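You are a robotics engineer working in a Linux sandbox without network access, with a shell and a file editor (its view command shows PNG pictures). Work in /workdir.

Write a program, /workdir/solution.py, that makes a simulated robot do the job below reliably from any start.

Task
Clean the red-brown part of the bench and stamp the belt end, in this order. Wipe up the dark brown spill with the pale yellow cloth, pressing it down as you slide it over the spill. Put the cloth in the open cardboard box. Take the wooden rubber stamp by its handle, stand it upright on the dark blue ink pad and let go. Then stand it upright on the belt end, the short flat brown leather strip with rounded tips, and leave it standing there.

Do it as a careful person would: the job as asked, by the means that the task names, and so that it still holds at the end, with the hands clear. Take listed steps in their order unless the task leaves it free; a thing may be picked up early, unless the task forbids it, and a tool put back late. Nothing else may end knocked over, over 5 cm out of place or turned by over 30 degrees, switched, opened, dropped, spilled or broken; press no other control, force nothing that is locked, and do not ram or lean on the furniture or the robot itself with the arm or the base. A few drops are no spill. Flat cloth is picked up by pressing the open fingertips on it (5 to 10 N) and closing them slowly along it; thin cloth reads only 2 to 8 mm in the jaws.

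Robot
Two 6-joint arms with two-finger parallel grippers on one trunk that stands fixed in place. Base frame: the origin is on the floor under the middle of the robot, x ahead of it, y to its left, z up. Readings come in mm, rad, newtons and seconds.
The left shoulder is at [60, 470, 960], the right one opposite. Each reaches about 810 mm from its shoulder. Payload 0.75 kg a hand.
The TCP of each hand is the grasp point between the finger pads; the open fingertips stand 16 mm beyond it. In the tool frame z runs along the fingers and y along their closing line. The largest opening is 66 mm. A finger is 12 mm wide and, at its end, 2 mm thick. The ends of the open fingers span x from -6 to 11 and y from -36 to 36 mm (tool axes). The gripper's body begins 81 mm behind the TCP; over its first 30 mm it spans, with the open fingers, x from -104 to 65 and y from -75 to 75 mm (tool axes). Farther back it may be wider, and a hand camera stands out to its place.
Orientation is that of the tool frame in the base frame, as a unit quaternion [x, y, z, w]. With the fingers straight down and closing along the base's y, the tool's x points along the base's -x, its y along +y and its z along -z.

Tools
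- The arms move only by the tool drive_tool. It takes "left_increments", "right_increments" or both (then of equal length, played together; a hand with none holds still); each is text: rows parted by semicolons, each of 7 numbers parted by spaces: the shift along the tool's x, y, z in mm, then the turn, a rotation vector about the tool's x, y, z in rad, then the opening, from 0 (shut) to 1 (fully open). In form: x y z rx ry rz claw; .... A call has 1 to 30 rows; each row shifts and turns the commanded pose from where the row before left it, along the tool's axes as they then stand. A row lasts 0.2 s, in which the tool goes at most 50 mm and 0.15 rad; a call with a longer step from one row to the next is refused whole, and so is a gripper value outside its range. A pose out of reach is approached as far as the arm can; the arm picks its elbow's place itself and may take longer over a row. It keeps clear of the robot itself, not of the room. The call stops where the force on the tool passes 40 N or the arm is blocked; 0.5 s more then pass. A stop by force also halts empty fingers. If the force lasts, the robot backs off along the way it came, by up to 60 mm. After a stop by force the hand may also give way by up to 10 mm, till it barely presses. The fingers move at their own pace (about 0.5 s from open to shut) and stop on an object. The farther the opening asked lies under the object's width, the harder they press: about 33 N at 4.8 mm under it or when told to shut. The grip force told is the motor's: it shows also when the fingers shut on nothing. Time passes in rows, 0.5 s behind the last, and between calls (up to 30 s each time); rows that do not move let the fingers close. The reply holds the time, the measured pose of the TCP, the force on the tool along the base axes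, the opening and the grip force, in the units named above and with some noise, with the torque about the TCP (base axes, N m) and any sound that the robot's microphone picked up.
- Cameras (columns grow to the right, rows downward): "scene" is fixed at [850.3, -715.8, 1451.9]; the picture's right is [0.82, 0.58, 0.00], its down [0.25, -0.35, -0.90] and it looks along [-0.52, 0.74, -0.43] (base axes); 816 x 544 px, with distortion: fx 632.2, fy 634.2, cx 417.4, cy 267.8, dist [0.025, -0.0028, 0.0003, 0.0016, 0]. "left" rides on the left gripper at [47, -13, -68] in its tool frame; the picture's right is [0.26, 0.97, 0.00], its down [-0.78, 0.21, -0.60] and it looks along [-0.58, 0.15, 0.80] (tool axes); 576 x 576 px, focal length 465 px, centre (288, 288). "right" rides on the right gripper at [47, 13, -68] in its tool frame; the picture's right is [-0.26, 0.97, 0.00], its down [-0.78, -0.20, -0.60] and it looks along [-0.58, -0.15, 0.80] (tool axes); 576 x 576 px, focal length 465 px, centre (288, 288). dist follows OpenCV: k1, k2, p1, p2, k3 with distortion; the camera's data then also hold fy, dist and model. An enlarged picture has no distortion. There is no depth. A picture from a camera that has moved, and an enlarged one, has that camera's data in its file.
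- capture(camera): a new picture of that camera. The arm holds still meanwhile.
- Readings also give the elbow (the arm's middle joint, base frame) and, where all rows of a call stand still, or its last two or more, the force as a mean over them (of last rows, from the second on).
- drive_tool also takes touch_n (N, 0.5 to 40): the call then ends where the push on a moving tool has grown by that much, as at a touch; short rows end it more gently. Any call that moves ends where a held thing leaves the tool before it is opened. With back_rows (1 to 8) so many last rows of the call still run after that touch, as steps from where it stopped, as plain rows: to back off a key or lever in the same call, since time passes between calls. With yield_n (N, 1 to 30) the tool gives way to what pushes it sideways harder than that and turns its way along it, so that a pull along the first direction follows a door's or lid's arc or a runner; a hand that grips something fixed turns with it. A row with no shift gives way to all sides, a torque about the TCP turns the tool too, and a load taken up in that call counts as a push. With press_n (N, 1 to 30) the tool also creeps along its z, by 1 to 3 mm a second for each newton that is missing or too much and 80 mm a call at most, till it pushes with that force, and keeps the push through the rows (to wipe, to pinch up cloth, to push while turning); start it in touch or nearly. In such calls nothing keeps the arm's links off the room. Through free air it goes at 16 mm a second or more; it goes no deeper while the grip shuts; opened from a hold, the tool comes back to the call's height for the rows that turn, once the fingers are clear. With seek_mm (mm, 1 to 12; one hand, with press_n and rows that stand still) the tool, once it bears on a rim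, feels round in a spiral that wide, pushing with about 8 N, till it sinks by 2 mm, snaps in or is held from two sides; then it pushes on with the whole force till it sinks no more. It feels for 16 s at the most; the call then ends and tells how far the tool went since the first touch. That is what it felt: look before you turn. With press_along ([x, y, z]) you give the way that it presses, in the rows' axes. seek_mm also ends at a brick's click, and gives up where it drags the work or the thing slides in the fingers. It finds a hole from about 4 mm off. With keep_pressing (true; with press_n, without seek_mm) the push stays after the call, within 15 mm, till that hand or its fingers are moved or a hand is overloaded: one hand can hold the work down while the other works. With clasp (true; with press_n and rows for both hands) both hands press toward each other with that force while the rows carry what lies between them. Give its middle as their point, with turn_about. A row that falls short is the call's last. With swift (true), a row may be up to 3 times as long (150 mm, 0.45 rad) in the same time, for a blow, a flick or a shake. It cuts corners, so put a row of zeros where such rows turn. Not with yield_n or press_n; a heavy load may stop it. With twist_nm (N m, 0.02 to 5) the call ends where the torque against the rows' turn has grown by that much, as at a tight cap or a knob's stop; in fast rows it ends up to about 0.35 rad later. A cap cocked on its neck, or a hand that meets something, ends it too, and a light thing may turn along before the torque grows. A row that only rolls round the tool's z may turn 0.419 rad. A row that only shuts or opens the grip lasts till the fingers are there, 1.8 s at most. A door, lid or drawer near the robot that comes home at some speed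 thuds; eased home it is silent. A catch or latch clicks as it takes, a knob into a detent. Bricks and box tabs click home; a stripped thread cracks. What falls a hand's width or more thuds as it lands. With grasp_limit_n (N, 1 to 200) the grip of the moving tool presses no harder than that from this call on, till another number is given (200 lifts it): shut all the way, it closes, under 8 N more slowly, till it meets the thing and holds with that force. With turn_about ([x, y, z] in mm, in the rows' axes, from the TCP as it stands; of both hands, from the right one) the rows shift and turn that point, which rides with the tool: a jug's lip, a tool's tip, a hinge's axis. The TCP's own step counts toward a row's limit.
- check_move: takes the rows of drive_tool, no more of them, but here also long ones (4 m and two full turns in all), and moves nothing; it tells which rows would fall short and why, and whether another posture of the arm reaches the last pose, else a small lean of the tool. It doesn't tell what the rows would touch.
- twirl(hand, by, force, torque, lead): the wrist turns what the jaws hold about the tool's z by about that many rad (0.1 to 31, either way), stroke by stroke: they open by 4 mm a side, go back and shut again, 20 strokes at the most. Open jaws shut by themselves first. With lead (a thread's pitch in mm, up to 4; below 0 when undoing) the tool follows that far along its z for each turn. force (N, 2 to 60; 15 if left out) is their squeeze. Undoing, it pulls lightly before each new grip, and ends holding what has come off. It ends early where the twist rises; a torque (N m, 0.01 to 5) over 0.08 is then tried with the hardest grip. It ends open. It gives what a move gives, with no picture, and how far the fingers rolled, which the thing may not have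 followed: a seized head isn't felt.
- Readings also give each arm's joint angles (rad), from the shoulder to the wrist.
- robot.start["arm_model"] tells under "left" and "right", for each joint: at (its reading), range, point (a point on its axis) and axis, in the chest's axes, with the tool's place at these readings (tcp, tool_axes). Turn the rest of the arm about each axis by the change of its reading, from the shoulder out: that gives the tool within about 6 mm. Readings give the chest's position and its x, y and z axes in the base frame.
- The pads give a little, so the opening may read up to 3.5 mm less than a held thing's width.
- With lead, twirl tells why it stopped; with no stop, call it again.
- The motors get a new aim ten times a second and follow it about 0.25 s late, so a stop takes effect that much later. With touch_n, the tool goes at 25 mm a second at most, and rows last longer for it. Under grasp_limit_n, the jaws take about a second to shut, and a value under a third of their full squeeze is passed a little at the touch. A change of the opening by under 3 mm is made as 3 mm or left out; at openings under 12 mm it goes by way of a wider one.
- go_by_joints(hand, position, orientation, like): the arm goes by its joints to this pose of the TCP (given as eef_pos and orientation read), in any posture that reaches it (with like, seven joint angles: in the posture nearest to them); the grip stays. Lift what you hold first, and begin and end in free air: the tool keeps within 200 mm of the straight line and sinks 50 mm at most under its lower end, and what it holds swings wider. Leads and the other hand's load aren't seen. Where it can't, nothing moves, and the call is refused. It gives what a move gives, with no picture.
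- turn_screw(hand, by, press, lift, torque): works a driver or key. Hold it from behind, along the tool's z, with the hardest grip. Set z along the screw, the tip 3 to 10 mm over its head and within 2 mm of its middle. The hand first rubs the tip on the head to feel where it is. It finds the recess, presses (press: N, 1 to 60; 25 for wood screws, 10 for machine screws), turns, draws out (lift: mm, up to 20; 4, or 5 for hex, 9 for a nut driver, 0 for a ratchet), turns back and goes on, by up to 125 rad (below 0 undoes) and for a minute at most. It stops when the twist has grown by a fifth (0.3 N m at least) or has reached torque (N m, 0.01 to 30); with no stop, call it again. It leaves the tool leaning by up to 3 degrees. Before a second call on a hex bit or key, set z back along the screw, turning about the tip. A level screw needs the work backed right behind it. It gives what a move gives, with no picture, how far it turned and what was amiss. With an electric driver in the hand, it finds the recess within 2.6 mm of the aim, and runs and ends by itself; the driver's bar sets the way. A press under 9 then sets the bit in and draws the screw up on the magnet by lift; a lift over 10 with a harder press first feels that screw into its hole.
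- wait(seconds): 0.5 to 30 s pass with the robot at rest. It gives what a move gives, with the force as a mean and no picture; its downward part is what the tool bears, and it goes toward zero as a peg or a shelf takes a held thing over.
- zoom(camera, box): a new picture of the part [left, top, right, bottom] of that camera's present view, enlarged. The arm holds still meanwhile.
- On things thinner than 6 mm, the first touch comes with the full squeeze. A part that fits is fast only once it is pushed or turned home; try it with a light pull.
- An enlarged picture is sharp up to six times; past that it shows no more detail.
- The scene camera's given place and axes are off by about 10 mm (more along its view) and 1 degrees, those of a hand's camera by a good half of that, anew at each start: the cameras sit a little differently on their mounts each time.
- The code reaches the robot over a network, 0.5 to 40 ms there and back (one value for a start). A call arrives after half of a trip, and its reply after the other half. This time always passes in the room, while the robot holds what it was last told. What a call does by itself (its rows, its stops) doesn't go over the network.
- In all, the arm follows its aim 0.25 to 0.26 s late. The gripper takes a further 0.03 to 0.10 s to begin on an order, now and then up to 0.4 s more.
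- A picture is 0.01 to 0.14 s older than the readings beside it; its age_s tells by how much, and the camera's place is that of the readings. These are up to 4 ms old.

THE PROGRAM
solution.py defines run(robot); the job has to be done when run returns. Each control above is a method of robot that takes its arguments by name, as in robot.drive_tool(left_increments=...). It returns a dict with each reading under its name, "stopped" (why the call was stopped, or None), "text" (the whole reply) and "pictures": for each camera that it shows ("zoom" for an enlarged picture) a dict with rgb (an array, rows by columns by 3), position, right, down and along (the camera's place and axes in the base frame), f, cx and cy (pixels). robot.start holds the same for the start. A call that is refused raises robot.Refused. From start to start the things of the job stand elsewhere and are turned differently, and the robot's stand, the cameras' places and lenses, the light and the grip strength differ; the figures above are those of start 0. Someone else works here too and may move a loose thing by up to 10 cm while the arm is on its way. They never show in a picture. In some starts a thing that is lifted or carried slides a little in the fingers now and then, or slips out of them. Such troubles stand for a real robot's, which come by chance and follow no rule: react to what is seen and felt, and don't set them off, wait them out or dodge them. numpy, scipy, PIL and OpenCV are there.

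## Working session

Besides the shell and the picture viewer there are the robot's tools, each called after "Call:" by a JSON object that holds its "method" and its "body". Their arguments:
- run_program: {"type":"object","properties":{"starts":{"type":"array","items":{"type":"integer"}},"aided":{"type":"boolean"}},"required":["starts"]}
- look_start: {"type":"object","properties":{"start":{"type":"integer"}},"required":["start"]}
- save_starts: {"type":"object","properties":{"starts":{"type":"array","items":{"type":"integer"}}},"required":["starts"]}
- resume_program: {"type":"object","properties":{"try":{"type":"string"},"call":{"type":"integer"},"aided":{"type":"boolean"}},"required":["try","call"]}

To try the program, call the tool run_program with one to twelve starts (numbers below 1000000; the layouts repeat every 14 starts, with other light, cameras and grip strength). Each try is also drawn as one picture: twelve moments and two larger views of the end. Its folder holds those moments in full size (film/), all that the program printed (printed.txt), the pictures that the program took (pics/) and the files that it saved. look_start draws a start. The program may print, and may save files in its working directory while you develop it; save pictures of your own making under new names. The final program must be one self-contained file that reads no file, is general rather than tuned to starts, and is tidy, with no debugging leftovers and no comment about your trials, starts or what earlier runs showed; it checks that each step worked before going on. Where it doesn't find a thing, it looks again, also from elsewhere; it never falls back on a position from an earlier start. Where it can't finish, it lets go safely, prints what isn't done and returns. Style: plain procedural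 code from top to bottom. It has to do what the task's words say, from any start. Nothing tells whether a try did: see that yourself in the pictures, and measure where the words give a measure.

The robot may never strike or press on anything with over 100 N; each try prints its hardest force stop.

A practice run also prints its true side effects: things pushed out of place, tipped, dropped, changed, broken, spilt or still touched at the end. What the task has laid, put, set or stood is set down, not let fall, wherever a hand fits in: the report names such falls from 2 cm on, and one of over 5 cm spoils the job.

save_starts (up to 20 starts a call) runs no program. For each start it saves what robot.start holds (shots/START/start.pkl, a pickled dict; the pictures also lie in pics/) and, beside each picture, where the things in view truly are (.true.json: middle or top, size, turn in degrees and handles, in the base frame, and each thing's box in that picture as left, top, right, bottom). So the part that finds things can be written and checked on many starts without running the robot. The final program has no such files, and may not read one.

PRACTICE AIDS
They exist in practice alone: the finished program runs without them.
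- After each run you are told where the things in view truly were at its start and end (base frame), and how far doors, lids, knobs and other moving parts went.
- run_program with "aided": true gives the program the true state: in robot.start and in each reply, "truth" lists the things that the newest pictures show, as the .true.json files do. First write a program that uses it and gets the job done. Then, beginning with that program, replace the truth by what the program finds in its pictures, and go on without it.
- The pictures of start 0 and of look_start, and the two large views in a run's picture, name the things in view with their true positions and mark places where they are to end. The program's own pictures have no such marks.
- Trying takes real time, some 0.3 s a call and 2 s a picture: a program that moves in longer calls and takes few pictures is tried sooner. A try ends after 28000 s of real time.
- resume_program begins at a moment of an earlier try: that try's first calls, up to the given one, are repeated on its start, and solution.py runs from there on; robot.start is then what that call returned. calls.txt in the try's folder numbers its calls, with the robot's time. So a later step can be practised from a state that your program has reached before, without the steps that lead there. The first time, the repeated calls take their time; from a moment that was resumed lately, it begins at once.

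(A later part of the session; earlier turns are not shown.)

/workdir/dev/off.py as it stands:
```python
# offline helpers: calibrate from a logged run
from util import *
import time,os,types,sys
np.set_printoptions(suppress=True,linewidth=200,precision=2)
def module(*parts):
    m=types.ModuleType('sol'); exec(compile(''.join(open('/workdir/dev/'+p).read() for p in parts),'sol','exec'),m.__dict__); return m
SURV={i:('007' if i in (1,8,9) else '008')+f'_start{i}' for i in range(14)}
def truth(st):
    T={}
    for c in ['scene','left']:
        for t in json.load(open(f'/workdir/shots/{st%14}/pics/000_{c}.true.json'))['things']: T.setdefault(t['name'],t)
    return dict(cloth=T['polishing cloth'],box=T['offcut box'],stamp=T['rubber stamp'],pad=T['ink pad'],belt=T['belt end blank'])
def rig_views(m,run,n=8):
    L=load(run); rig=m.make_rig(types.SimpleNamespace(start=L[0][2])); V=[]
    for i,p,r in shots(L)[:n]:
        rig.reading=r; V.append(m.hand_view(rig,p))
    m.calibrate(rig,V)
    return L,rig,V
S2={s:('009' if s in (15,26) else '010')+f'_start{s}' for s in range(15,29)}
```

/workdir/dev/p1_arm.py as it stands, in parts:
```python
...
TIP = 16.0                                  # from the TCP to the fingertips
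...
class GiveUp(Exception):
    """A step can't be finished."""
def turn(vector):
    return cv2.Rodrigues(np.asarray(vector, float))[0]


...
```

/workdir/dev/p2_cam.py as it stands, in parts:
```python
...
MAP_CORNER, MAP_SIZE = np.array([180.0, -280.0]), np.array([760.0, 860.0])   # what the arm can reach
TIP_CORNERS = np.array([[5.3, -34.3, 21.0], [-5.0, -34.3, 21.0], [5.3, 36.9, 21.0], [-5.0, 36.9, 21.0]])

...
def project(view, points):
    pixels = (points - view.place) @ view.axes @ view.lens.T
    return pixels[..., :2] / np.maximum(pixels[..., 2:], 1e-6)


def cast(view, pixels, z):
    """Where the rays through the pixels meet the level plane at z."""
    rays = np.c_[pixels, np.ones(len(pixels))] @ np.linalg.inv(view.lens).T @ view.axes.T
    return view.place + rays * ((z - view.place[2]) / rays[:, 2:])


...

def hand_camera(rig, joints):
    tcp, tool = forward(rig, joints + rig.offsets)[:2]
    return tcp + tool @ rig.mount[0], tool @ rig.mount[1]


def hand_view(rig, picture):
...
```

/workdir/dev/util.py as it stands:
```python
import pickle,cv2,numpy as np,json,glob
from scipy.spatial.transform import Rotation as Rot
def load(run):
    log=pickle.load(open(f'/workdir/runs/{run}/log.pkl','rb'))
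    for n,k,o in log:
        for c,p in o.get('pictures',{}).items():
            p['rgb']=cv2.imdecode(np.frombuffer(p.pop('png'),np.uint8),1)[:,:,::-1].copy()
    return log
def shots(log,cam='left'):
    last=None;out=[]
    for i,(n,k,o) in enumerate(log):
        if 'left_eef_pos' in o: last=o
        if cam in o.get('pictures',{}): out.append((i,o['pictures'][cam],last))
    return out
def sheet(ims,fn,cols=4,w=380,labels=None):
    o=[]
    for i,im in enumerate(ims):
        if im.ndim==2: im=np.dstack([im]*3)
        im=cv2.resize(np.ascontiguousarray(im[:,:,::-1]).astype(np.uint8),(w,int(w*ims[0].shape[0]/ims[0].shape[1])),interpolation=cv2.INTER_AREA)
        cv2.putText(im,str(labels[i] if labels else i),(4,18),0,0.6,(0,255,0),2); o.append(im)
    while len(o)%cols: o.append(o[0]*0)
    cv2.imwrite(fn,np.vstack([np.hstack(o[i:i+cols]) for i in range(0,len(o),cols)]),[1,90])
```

```bash
cd /workdir/dev; cat > tipfit4.py <<'E'
from off import *
from scipy.optimize import least_squares
m=module('p1_arm.py','p2_cam.py'); D=pickle.load(open('tips3.pkl','rb'))
spread = np.r_[np.radians([0.01, 0.7, 0.7, 2, 2, 3]), 8, 8, 8, np.radians([0.7, 0.7, 0.7]), 30]
def tips(x): return np.array([[x[0]+x[1],-x[2],x[3]],[x[0]-x[1],-x[2],x[3]],[x[0]+x[1],x[2],x[3]],[x[0]-x[1],x[2],x[3]]])+[0,x[4],0]
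def res(x,sym=False):
    T=tips(x); r=[]
    for i,(e0,H,c,mp,ma,K,_,_) in enumerate(D.values()):
        e=x[5+4*i:9+4*i]; ch=e0*spread; tool=m.turn([0,0,e[0]*0.01])
        v=types.SimpleNamespace(lens=K,place=tool@(mp+ch[6:9])+e[1:4]*[.3,.3,.4],axes=tool@m.turn(ch[9:12])@ma)
        r+=[(m.project(v,T)-c).ravel()/1.0,e/[3,1,1,1]]
    return np.concatenate(r)
s=least_squares(res,np.r_[0,5,33,16,0,np.zeros(56)],loss='soft_l1'); print(s.x[:5]); print(np.c_[res(s.x).reshape(14,12)].round(1)); print(np.degrees(s.x[5::4]*0.01))
print(np.sqrt(np.diag(np.linalg.inv(s.jac.T@s.jac)))[:5])
E
python tipfit4.py
```

```text
[ 3.26  4.84 33.25 16.54 -0.08]
[[ 0.8  0.1 -0.5  0.1 -0.2 -0.8 -0.7  0.5 -0.1 -0.9 -1.   0.5]
 [ 0.9 -0.7 -1.1  0.4 -0.4 -0.3  0.1 -0.2  0.2  1.3 -0.8  1.2]
 [ 0.7  0.1 -0.4  0.2 -0.1 -0.   0.   0.2 -0.2 -0.7  0.4 -0.4]
 [ 0.7 -0.2 -0.8  0.7 -0.  -0.1  0.1  0.4 -0.2 -0.8  0.4 -0.8]
 [ 0.4 -0.2 -0.3  0.7 -0.1  0.2  0.2  0.1 -0.5 -1.   0.7 -0.9]
 [ 0.7 -0.4 -0.7  0.9  0.5 -0.6 -0.6  0.8  0.3 -0.4  0.1 -0.4]
 [ 0.6  0.2 -0.5 -0.2  0.1  0.3  0.3 -0.5 -0.2  0.5  1.1  0.1]
 [ 0.4  0.2 -0.8  0.1 -0.1  0.2 -0.3 -0.4 -0.2 -0.7 -3.4 -0.1]
 [ 0.4  0.2  0.  -0.6 -0.4 -0.6  0.4  0.3  0.4  0.8  0.6  0.9]
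 [ 0.4  0.2 -0.4  0.2  0.   0.3  0.2  0.1 -0.4 -1.6  0.8 -2.2]
 [ 0.2  1.2 -0.5 -1.5  0.3  1.   0.4 -0.7 -0.1  0.1  1.6 -0.8]
 [ 0.5 -0.5 -0.8  0.3 -0.4  0.2  0.3 -0.9 -0.2  0.9 -0.6  0.7]
 [ 0.1 -0.2 -1.  -0.  -0.  -0.1  0.2 -0.3 -0.5  1.3 -1.5  0.2]
 [ 0.1  0.1 -0.2 -0.6  0.  -0.3 -0.1 -0.2  0.2  2.1 -0.6  2.3]]
[-0.24  0.42 -0.31 -0.42 -0.8   0.49 -0.41 -0.37  0.7  -0.71 -0.12 -0.4  -0.94  0.36]
[0.55 0.07 0.43 1.03 0.22]
```

```bash
cd /workdir/dev; python - <<'E'
s=open('p2_cam.py').read()
s=s.replace("TIP_CORNERS = np.array([[5.3, -34.3, 21.0], [-5.0, -34.3, 21.0], [5.3, 36.9, 21.0], [-5.0, 36.9, 21.0]])",
"TIP_CORNERS = np.array([[8.0, -33.2, TIP], [-1.7, -33.2, TIP], [8.0, 33.2, TIP], [-1.7, 33.2, TIP]])")
a=s.index("    spread = np.r_"); b=s.index("def hand_camera")
s=s[:a]+'''    spread = np.r_[np.radians([0.01, 0.4, 0.5, 2, 2, 3]), 8, 8, 8, np.radians([0.5, 0.5, 0.5]), 30]

    def misfit(errors, tolerance):
        change = errors * spread
        rig.offsets, rig.bench = change[:6], bench + change[12]
        rig.mount = (mount_place + change[6:9], turn(change[9:12]) @ mount_axes)
        for view in views:
            view.place, view.axes = hand_camera(rig, view.joints)
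        in_tool = SimpleNamespace(lens=views[0].lens, place=rig.mount[0], axes=rig.mount[1])
        grain = np.vstack([project(b, cast(a, in_a, rig.bench)) - in_b for a, b, in_a, in_b in matches])
        grain /= (1 + (grain / tolerance) ** 2) ** 0.4
        return np.r_[errors, (project(in_tool, TIP_CORNERS) - corners).ravel() / 0.7, grain.ravel() / 1.5]

    errors = np.zeros(13)
    for tolerance in (100.0, 1.0):
        errors = least_squares(misfit, errors, args=(tolerance,), max_nfev=12).x
    left_over = np.abs(misfit(errors, 1.0))
    if np.median(left_over[21:]) > 0.5 or left_over[13:21].max() > 10:
        raise GiveUp("the hand's pictures don't fit together")
    rig.dbg = (errors * spread, misfit(errors, 1.0), corners, len(matches))


'''+s[b:]
open('p2_cam.py','w').write(s)
E
cat > mkcal.py <<'E'
from off import *
m=module('p1_arm.py','p2_cam.py'); os.makedirs('cache',exist_ok=True)
sc=np.r_[[57.3]*6,1,1,1,[57.3]*3,1]
for s,r in S2.items():
    t=time.time(); L,rig,V=rig_views(m,r); t=time.time()-t
    print(s,'%.1f'%t,(rig.dbg[0]*sc)[1:],(rig.dbg[1][13:21]*.7).round(1),np.median(np.abs(rig.dbg[1][21:])).round(2),flush=True)
    for i,p,rd in shots(L)[8:]:
        rig.reading=rd; V.append(m.hand_view(rig,p))
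    rig.reading={k:v for k,v in rig.reading.items() if k!='pictures'}; rig.robot=None
    pickle.dump((rig,V,shots(L,'scene')[-1][1]),open(f'cache/{s}.pkl','wb'))
E
python mkcal.py; cat >> off.py <<'E'
def cached(s): return pickle.load(open(f'/workdir/dev/cache/{s}.pkl','rb'))
E
```

```text
15 3.1 [ 0.34 -0.46 -1.14  1.83 -3.64 -5.8   5.85  7.33  0.33  0.02 -0.15 -0.23] [ 0.7  0.4 -0.6  0.6 -0.3 -0.6 -0.9  0.8] 0.19
16 3.0 [-0.09  0.32 -1.91  1.05  0.93 -2.3  -0.98  4.85  0.1  -0.18  0.38 -0.4 ] [ 0.3 -1.1 -1.7  0.3  0.4 -0.3  0.7  0.1] 0.13
17 3.6 [ 0.12 -0.2  -1.81 -0.38  0.59  5.04 -7.7  -9.47  0.    0.28 -0.28  0.54] [ 1.2  0.5  0.1  0.6 -0.4 -0.  -0.2  0.2] 0.15
18 3.4 [ 0.21 -0.88  0.36 -1.79  1.83 -5.35 -2.27 -2.65  0.47  0.36 -0.48  2.42] [ 0.9 -0.2 -0.7  0.9  0.1 -0.2  0.2  0.5] 0.12
19 3.0 [ 0.24  0.04 -1.91  1.9  -1.17 -1.37  1.81  7.28  0.43 -0.08 -0.71 -2.12] [ 0.3 -0.  -0.4  1.1 -0.2  0.1  0.   0.3] 0.16
20 2.4 [-0.02  0.15  0.7   0.47 -0.01  2.62  4.9  -6.21  0.16 -0.13  0.48  0.01] [ 0.9 -0.4 -0.5  1.   0.1 -0.5 -0.9  0.9] 0.14
21 3.9 [ 0.13  0.06 -2.55  0.87  0.26 -2.59 -2.61  5.76  0.37 -0.26 -0.37 -0.65] [ 0.8  0.3 -0.3  0.   0.2  0.3  0.4 -0.3] 0.17
22 3.7 [ 0.    0.11  1.01  0.13 -0.52 -1.85  3.13 14.89 -0.15 -0.39 -0.41 -0.14] [ 0.   0.8 -1.1  0.7 -1.5  0.3 -1.6 -0.4] 0.15
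23 3.1 [-0.23  0.25 -1.7  -1.5  -0.24 -6.55  1.17  1.69  0.28 -0.17  0.74  0.81] [ 0.  -0.  -0.3 -0.6 -0.1 -0.4  0.5  0.7] 0.13
24 3.4 [-0.06 -0.4   4.37 -1.72  2.19 -6.59 -6.42  6.13  0.22 -0.16 -0.71  1.22] [-0.1 -0.  -0.8  0.2  0.1 -0.   0.3  0.1] 0.17
25 3.4 [  0.01  -0.19   0.45  -0.58   1.5  -14.42   1.84  21.72  -0.21   0.45  -0.14   0.79] [ 0.   0.9 -0.6 -1.4  1.2  0.9  1.2 -0.5] 0.16
26 3.3 [ 0.14 -0.67  0.85 -1.02 -1.65  6.85 -5.45 -7.   -0.59 -0.35 -0.33  1.24] [ 0.1 -1.  -1.1  0.2  0.5  0.2  1.1 -0.7] 0.14
27 4.2 [-0.01  0.06  0.71 -2.36 -2.36  1.24 -6.43  5.64 -0.03  0.6  -0.85  0.41] [-0.6 -0.7 -1.7 -0.1  1.1 -0.2  1.1 -0.1] 0.13
28 3.4 [-0.1  -0.11  0.06  1.87 -1.07 10.69 -5.88 -3.47 -0.36 -0.03  0.39  2.17] [ 0.1 -0.3 -0.2 -0.8  0.5 -0.4  0.2 -0.2] 0.18
```

```bash
cd /workdir/dev; cat > v3.py <<'E'
from off import *
ims=[];lab=[]
for s in map(int,sys.argv[1:]):
    rig,V,sc=cached(s); ims+=[v.rgb for v in V[8:]]; lab+=[f'{s}:{k}' for k in range(8,len(V))]
sheet(ims,'a.jpg',6,330,lab)
E
python v3.py 17 22 25 26 27
```

```text
(no output)
```

View /workdir/dev/a.jpg

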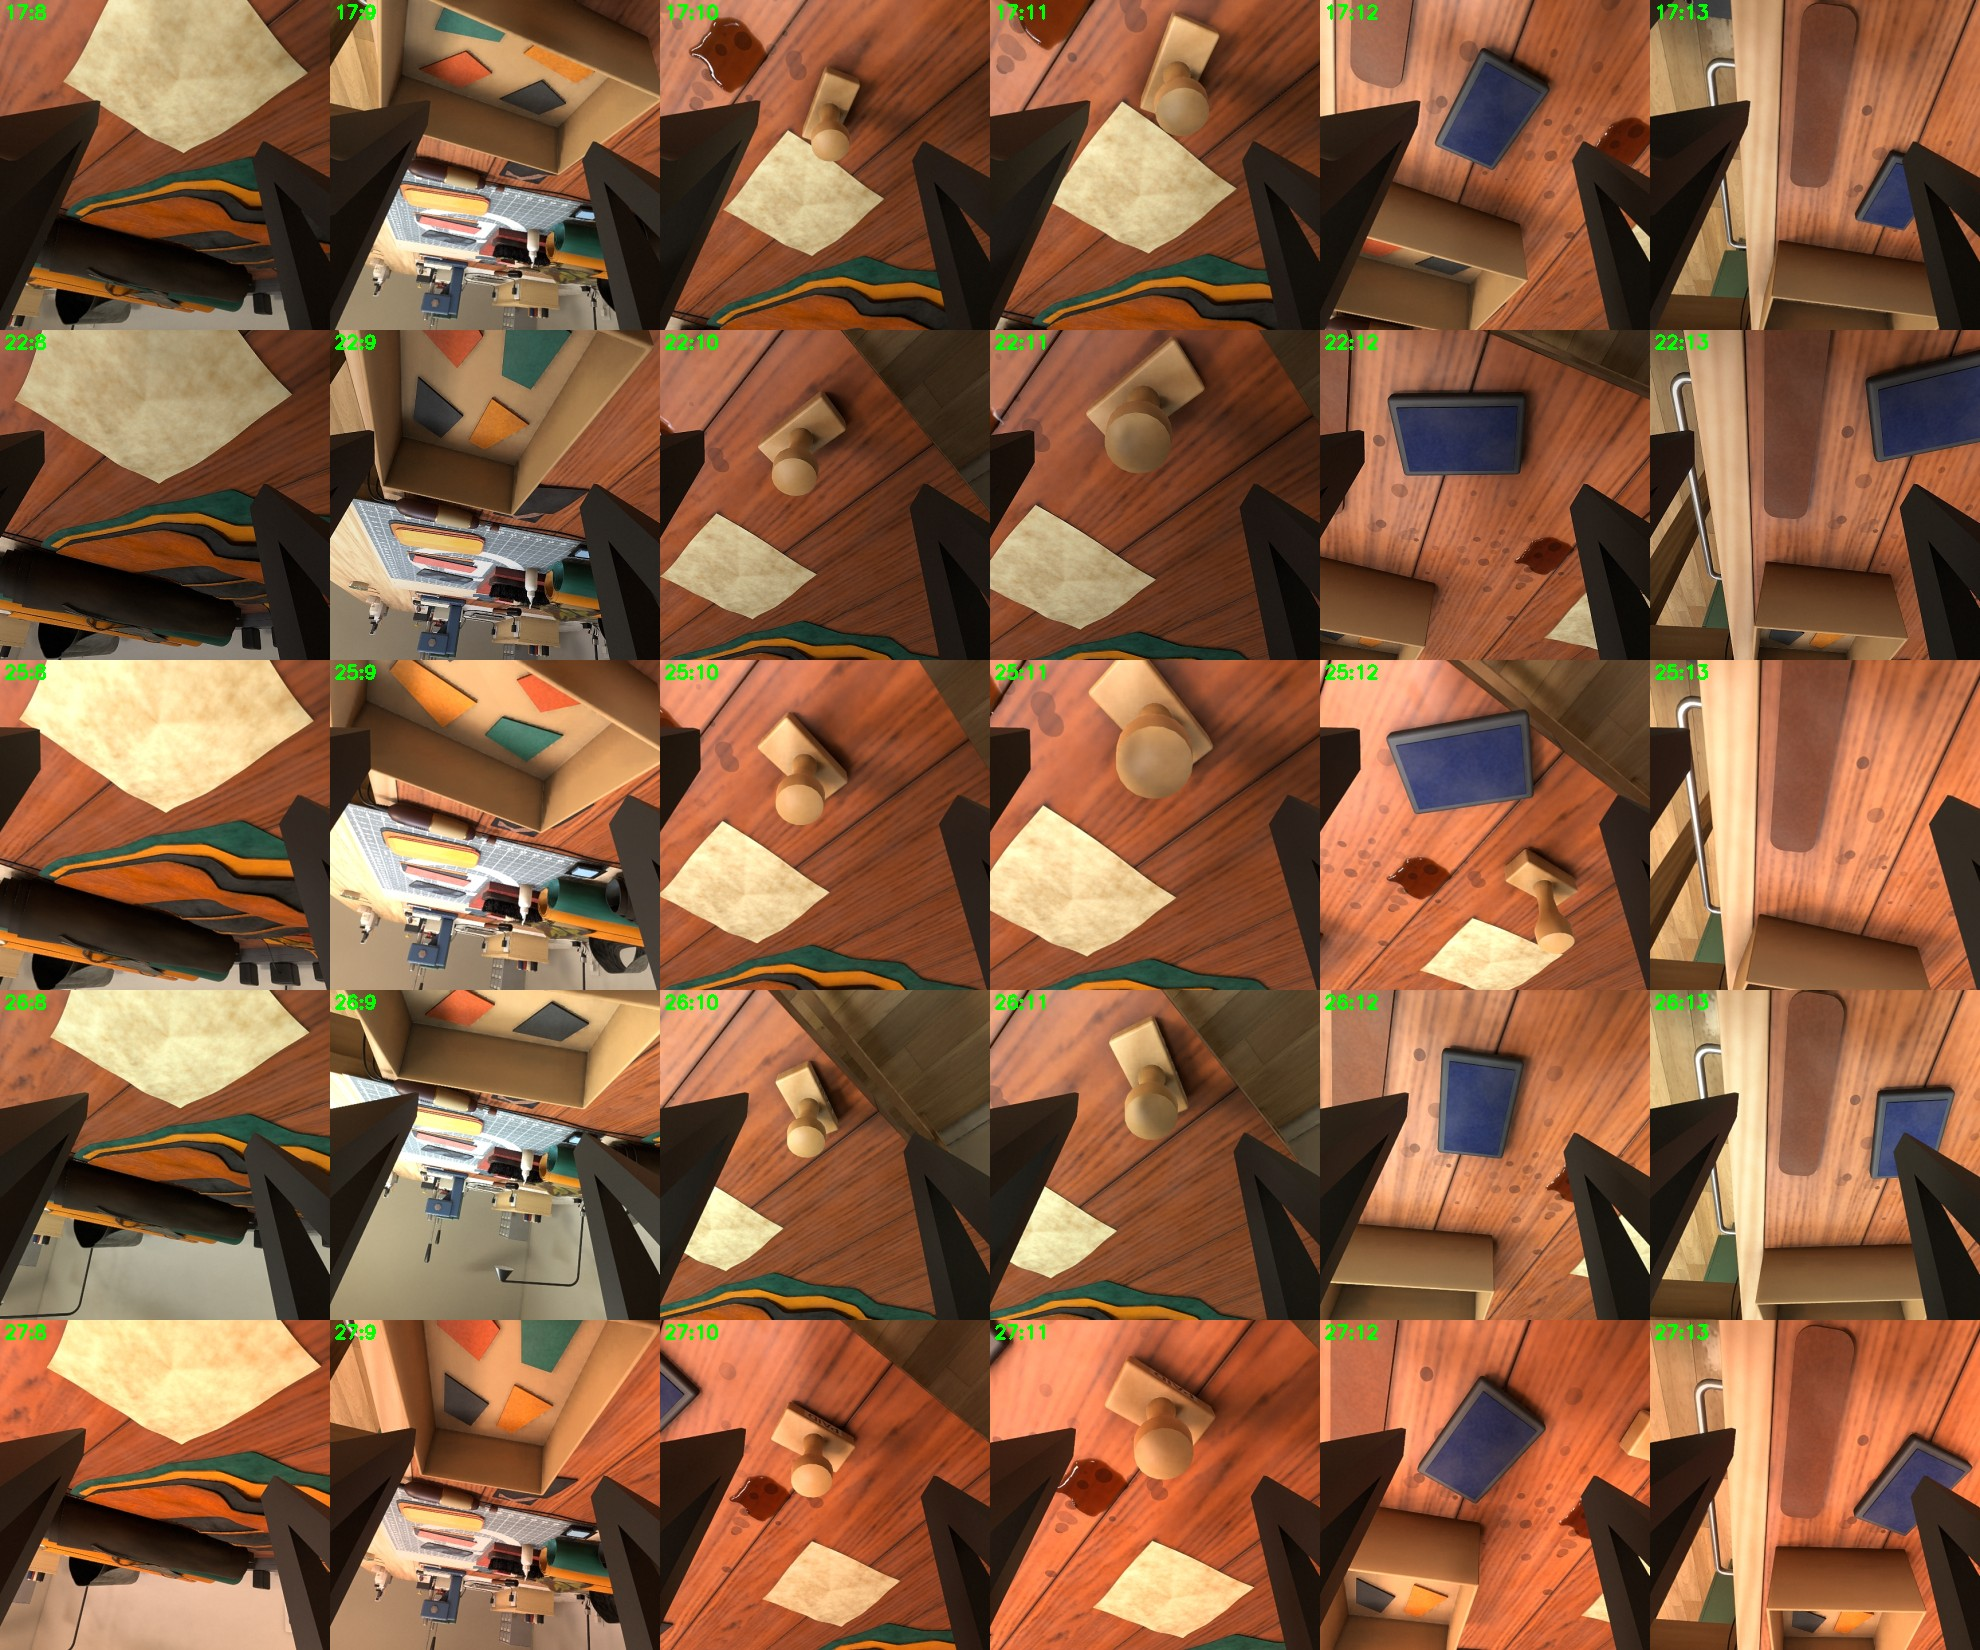

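```bash
cd /workdir/dev; cat > v4.py <<'E'
from off import *
m=module('p1_arm.py','p2_cam.py')
ims=[];lab=[]
for a in sys.argv[1:]:
    s,k=map(int,a.split(':'))
    rig,V,sc=cached(s); v=V[k]
    rgb=cv2.GaussianBlur(v.rgb.astype(np.float32),(0,0),1.2)
    R,G,B=rgb.transpose(2,0,1)
    hue=np.degrees(np.arctan2(1.732*(G-B),2*R-G-B))
    h=cv2.applyColorMap(np.clip((hue-0)*4,0,255).astype(np.uint8),cv2.COLORMAP_TURBO)[:,:,::-1]
    lg=cv2.GaussianBlur(np.log(v.rgb.astype(np.float32)+20),(0,0),1.0)
    gx=cv2.Sobel(lg,-1,1,0)/8; gy=cv2.Sobel(lg,-1,0,1)/8
    g=(gx+1j*gy); d=(g**2).sum(2)/((abs(g)**2).sum(2)+0.03**2)
    hsv=np.dstack([(np.angle(d)/np.pi*90+90),np.full(d.shape,255),abs(d)*255]).astype(np.uint8)
    ims+=[v.rgb,h,cv2.cvtColor(hsv,cv2.COLOR_HSV2RGB)]; lab+=[a]*3
sheet(ims,'a.jpg',6,330,lab)
E
python v4.py 17:2 22:3 25:13 26:5 27:11 22:11 24:3 25:3 28:3 20:10
```

```text
(no output)
```

View /workdir/dev/a.jpg

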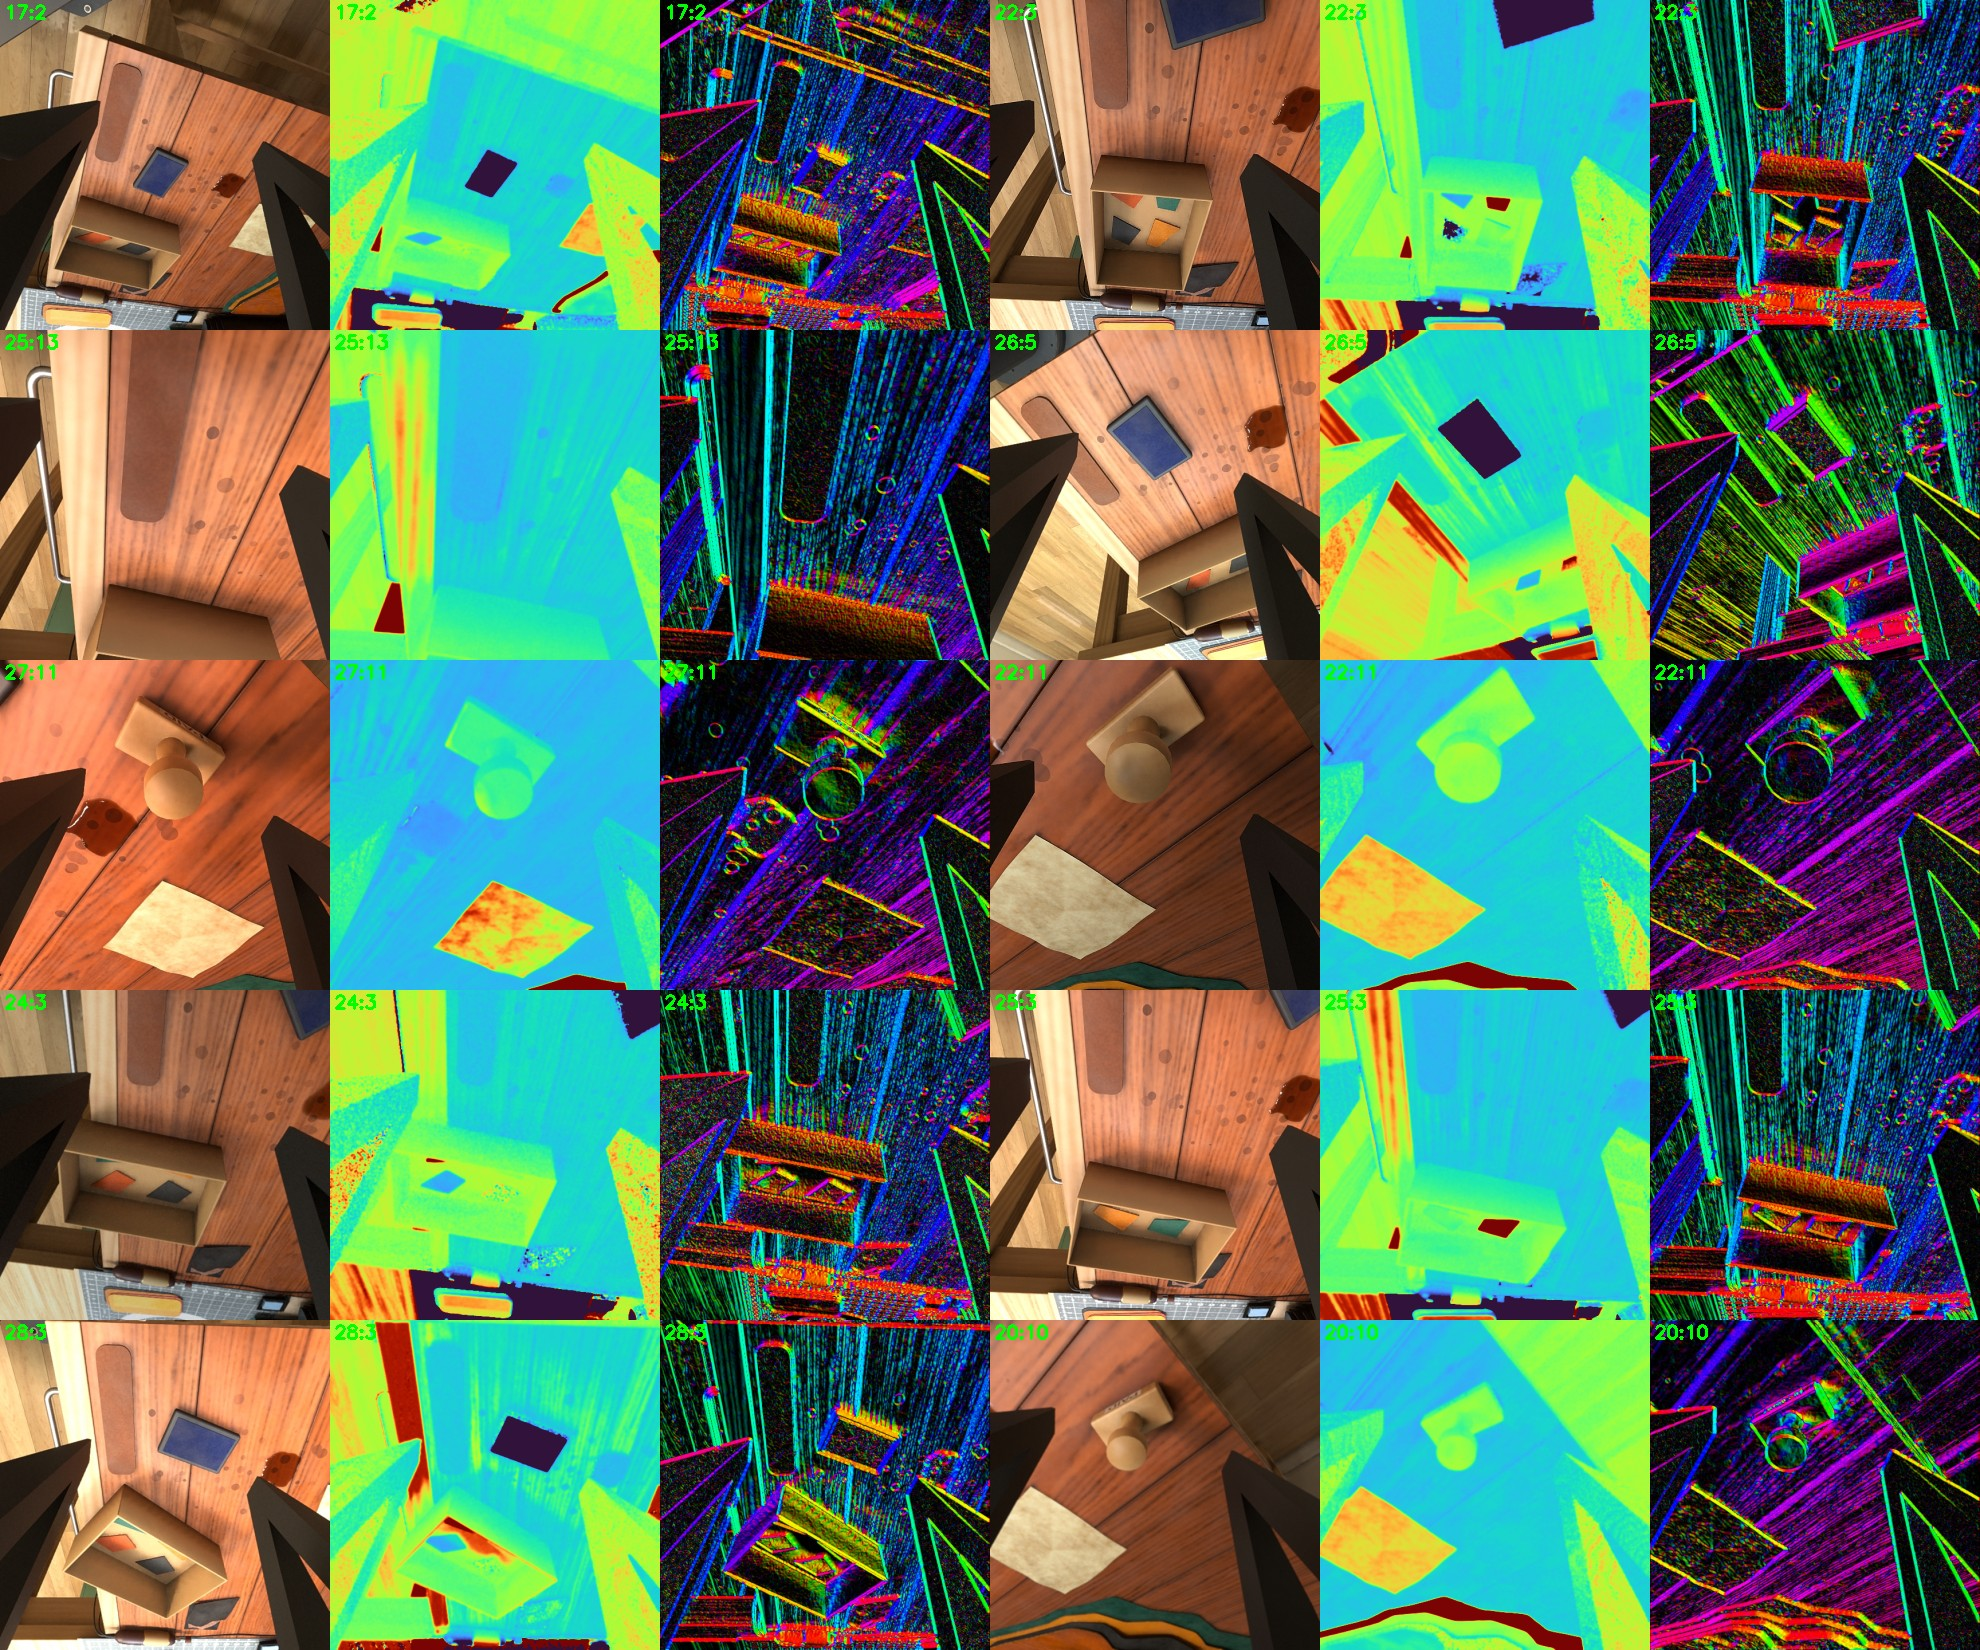

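```bash
cd /workdir/dev; python - <<'E'
from off import *
L=load('005_start6'); S=shots(L); Z=shots(L,'zoom')
L4=load('004_start14'); S4=shots(L4)
print(len(S),len(Z),len(S4))
z=Z[3][1]['rgb']; h=z.shape[0]; w=z.shape[1]; z=z[:,(w-h)//2:(w+h)//2]
sheet([cv2.resize(z,(576,576))]+[S[k][1]['rgb'] for k in (2,3,5,6,7,9,10,11,13,15)]+[p['rgb'] for i,p,r in S4[2:9]],'a.jpg',6,330)
E
```

```text
17 15 9
```

View /workdir/dev/a.jpg

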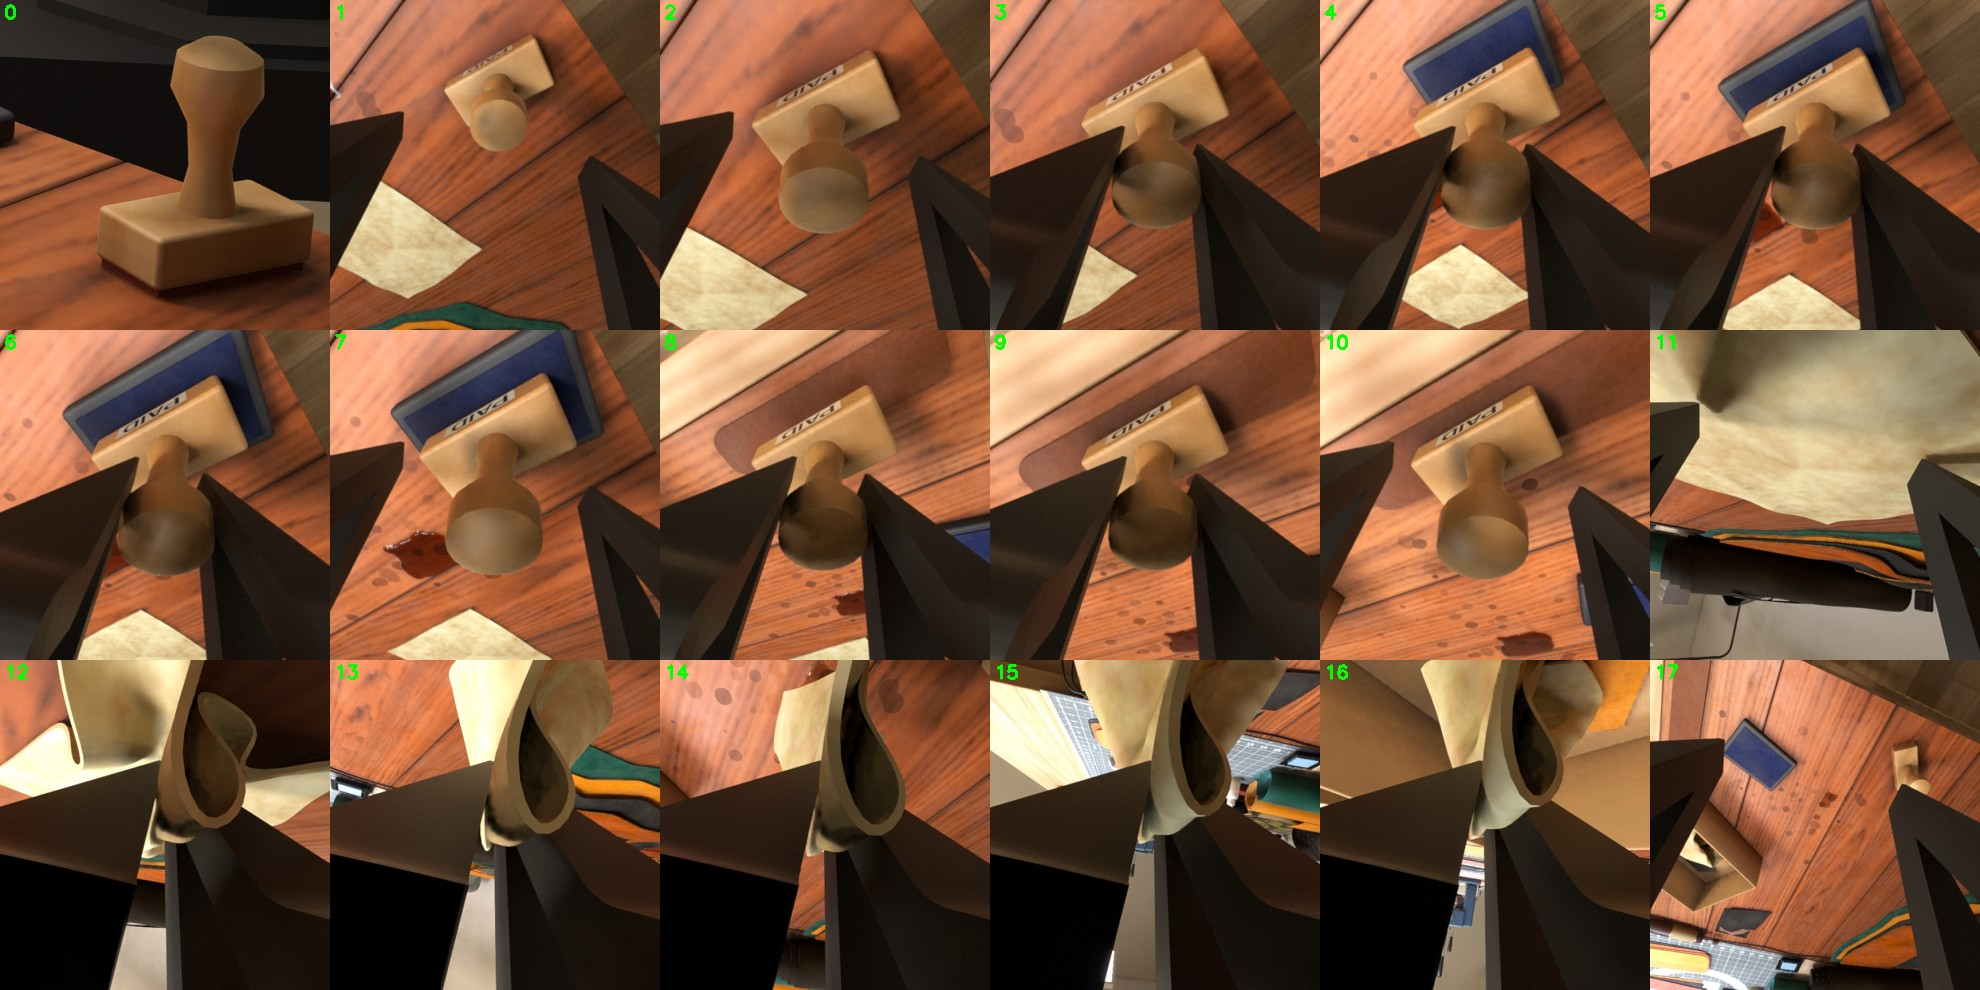

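```bash
cd /workdir/dev
python - <<'E'
from off import *
ims=[];lab=[]
for s in S2:
    rig,V,sc=cached(s); ims.append(sc['rgb']); lab.append(f"{s} {np.round(sc['position'])}")
sheet(ims,'a.jpg',4,490,lab)
E
```

```text
(no output)
```

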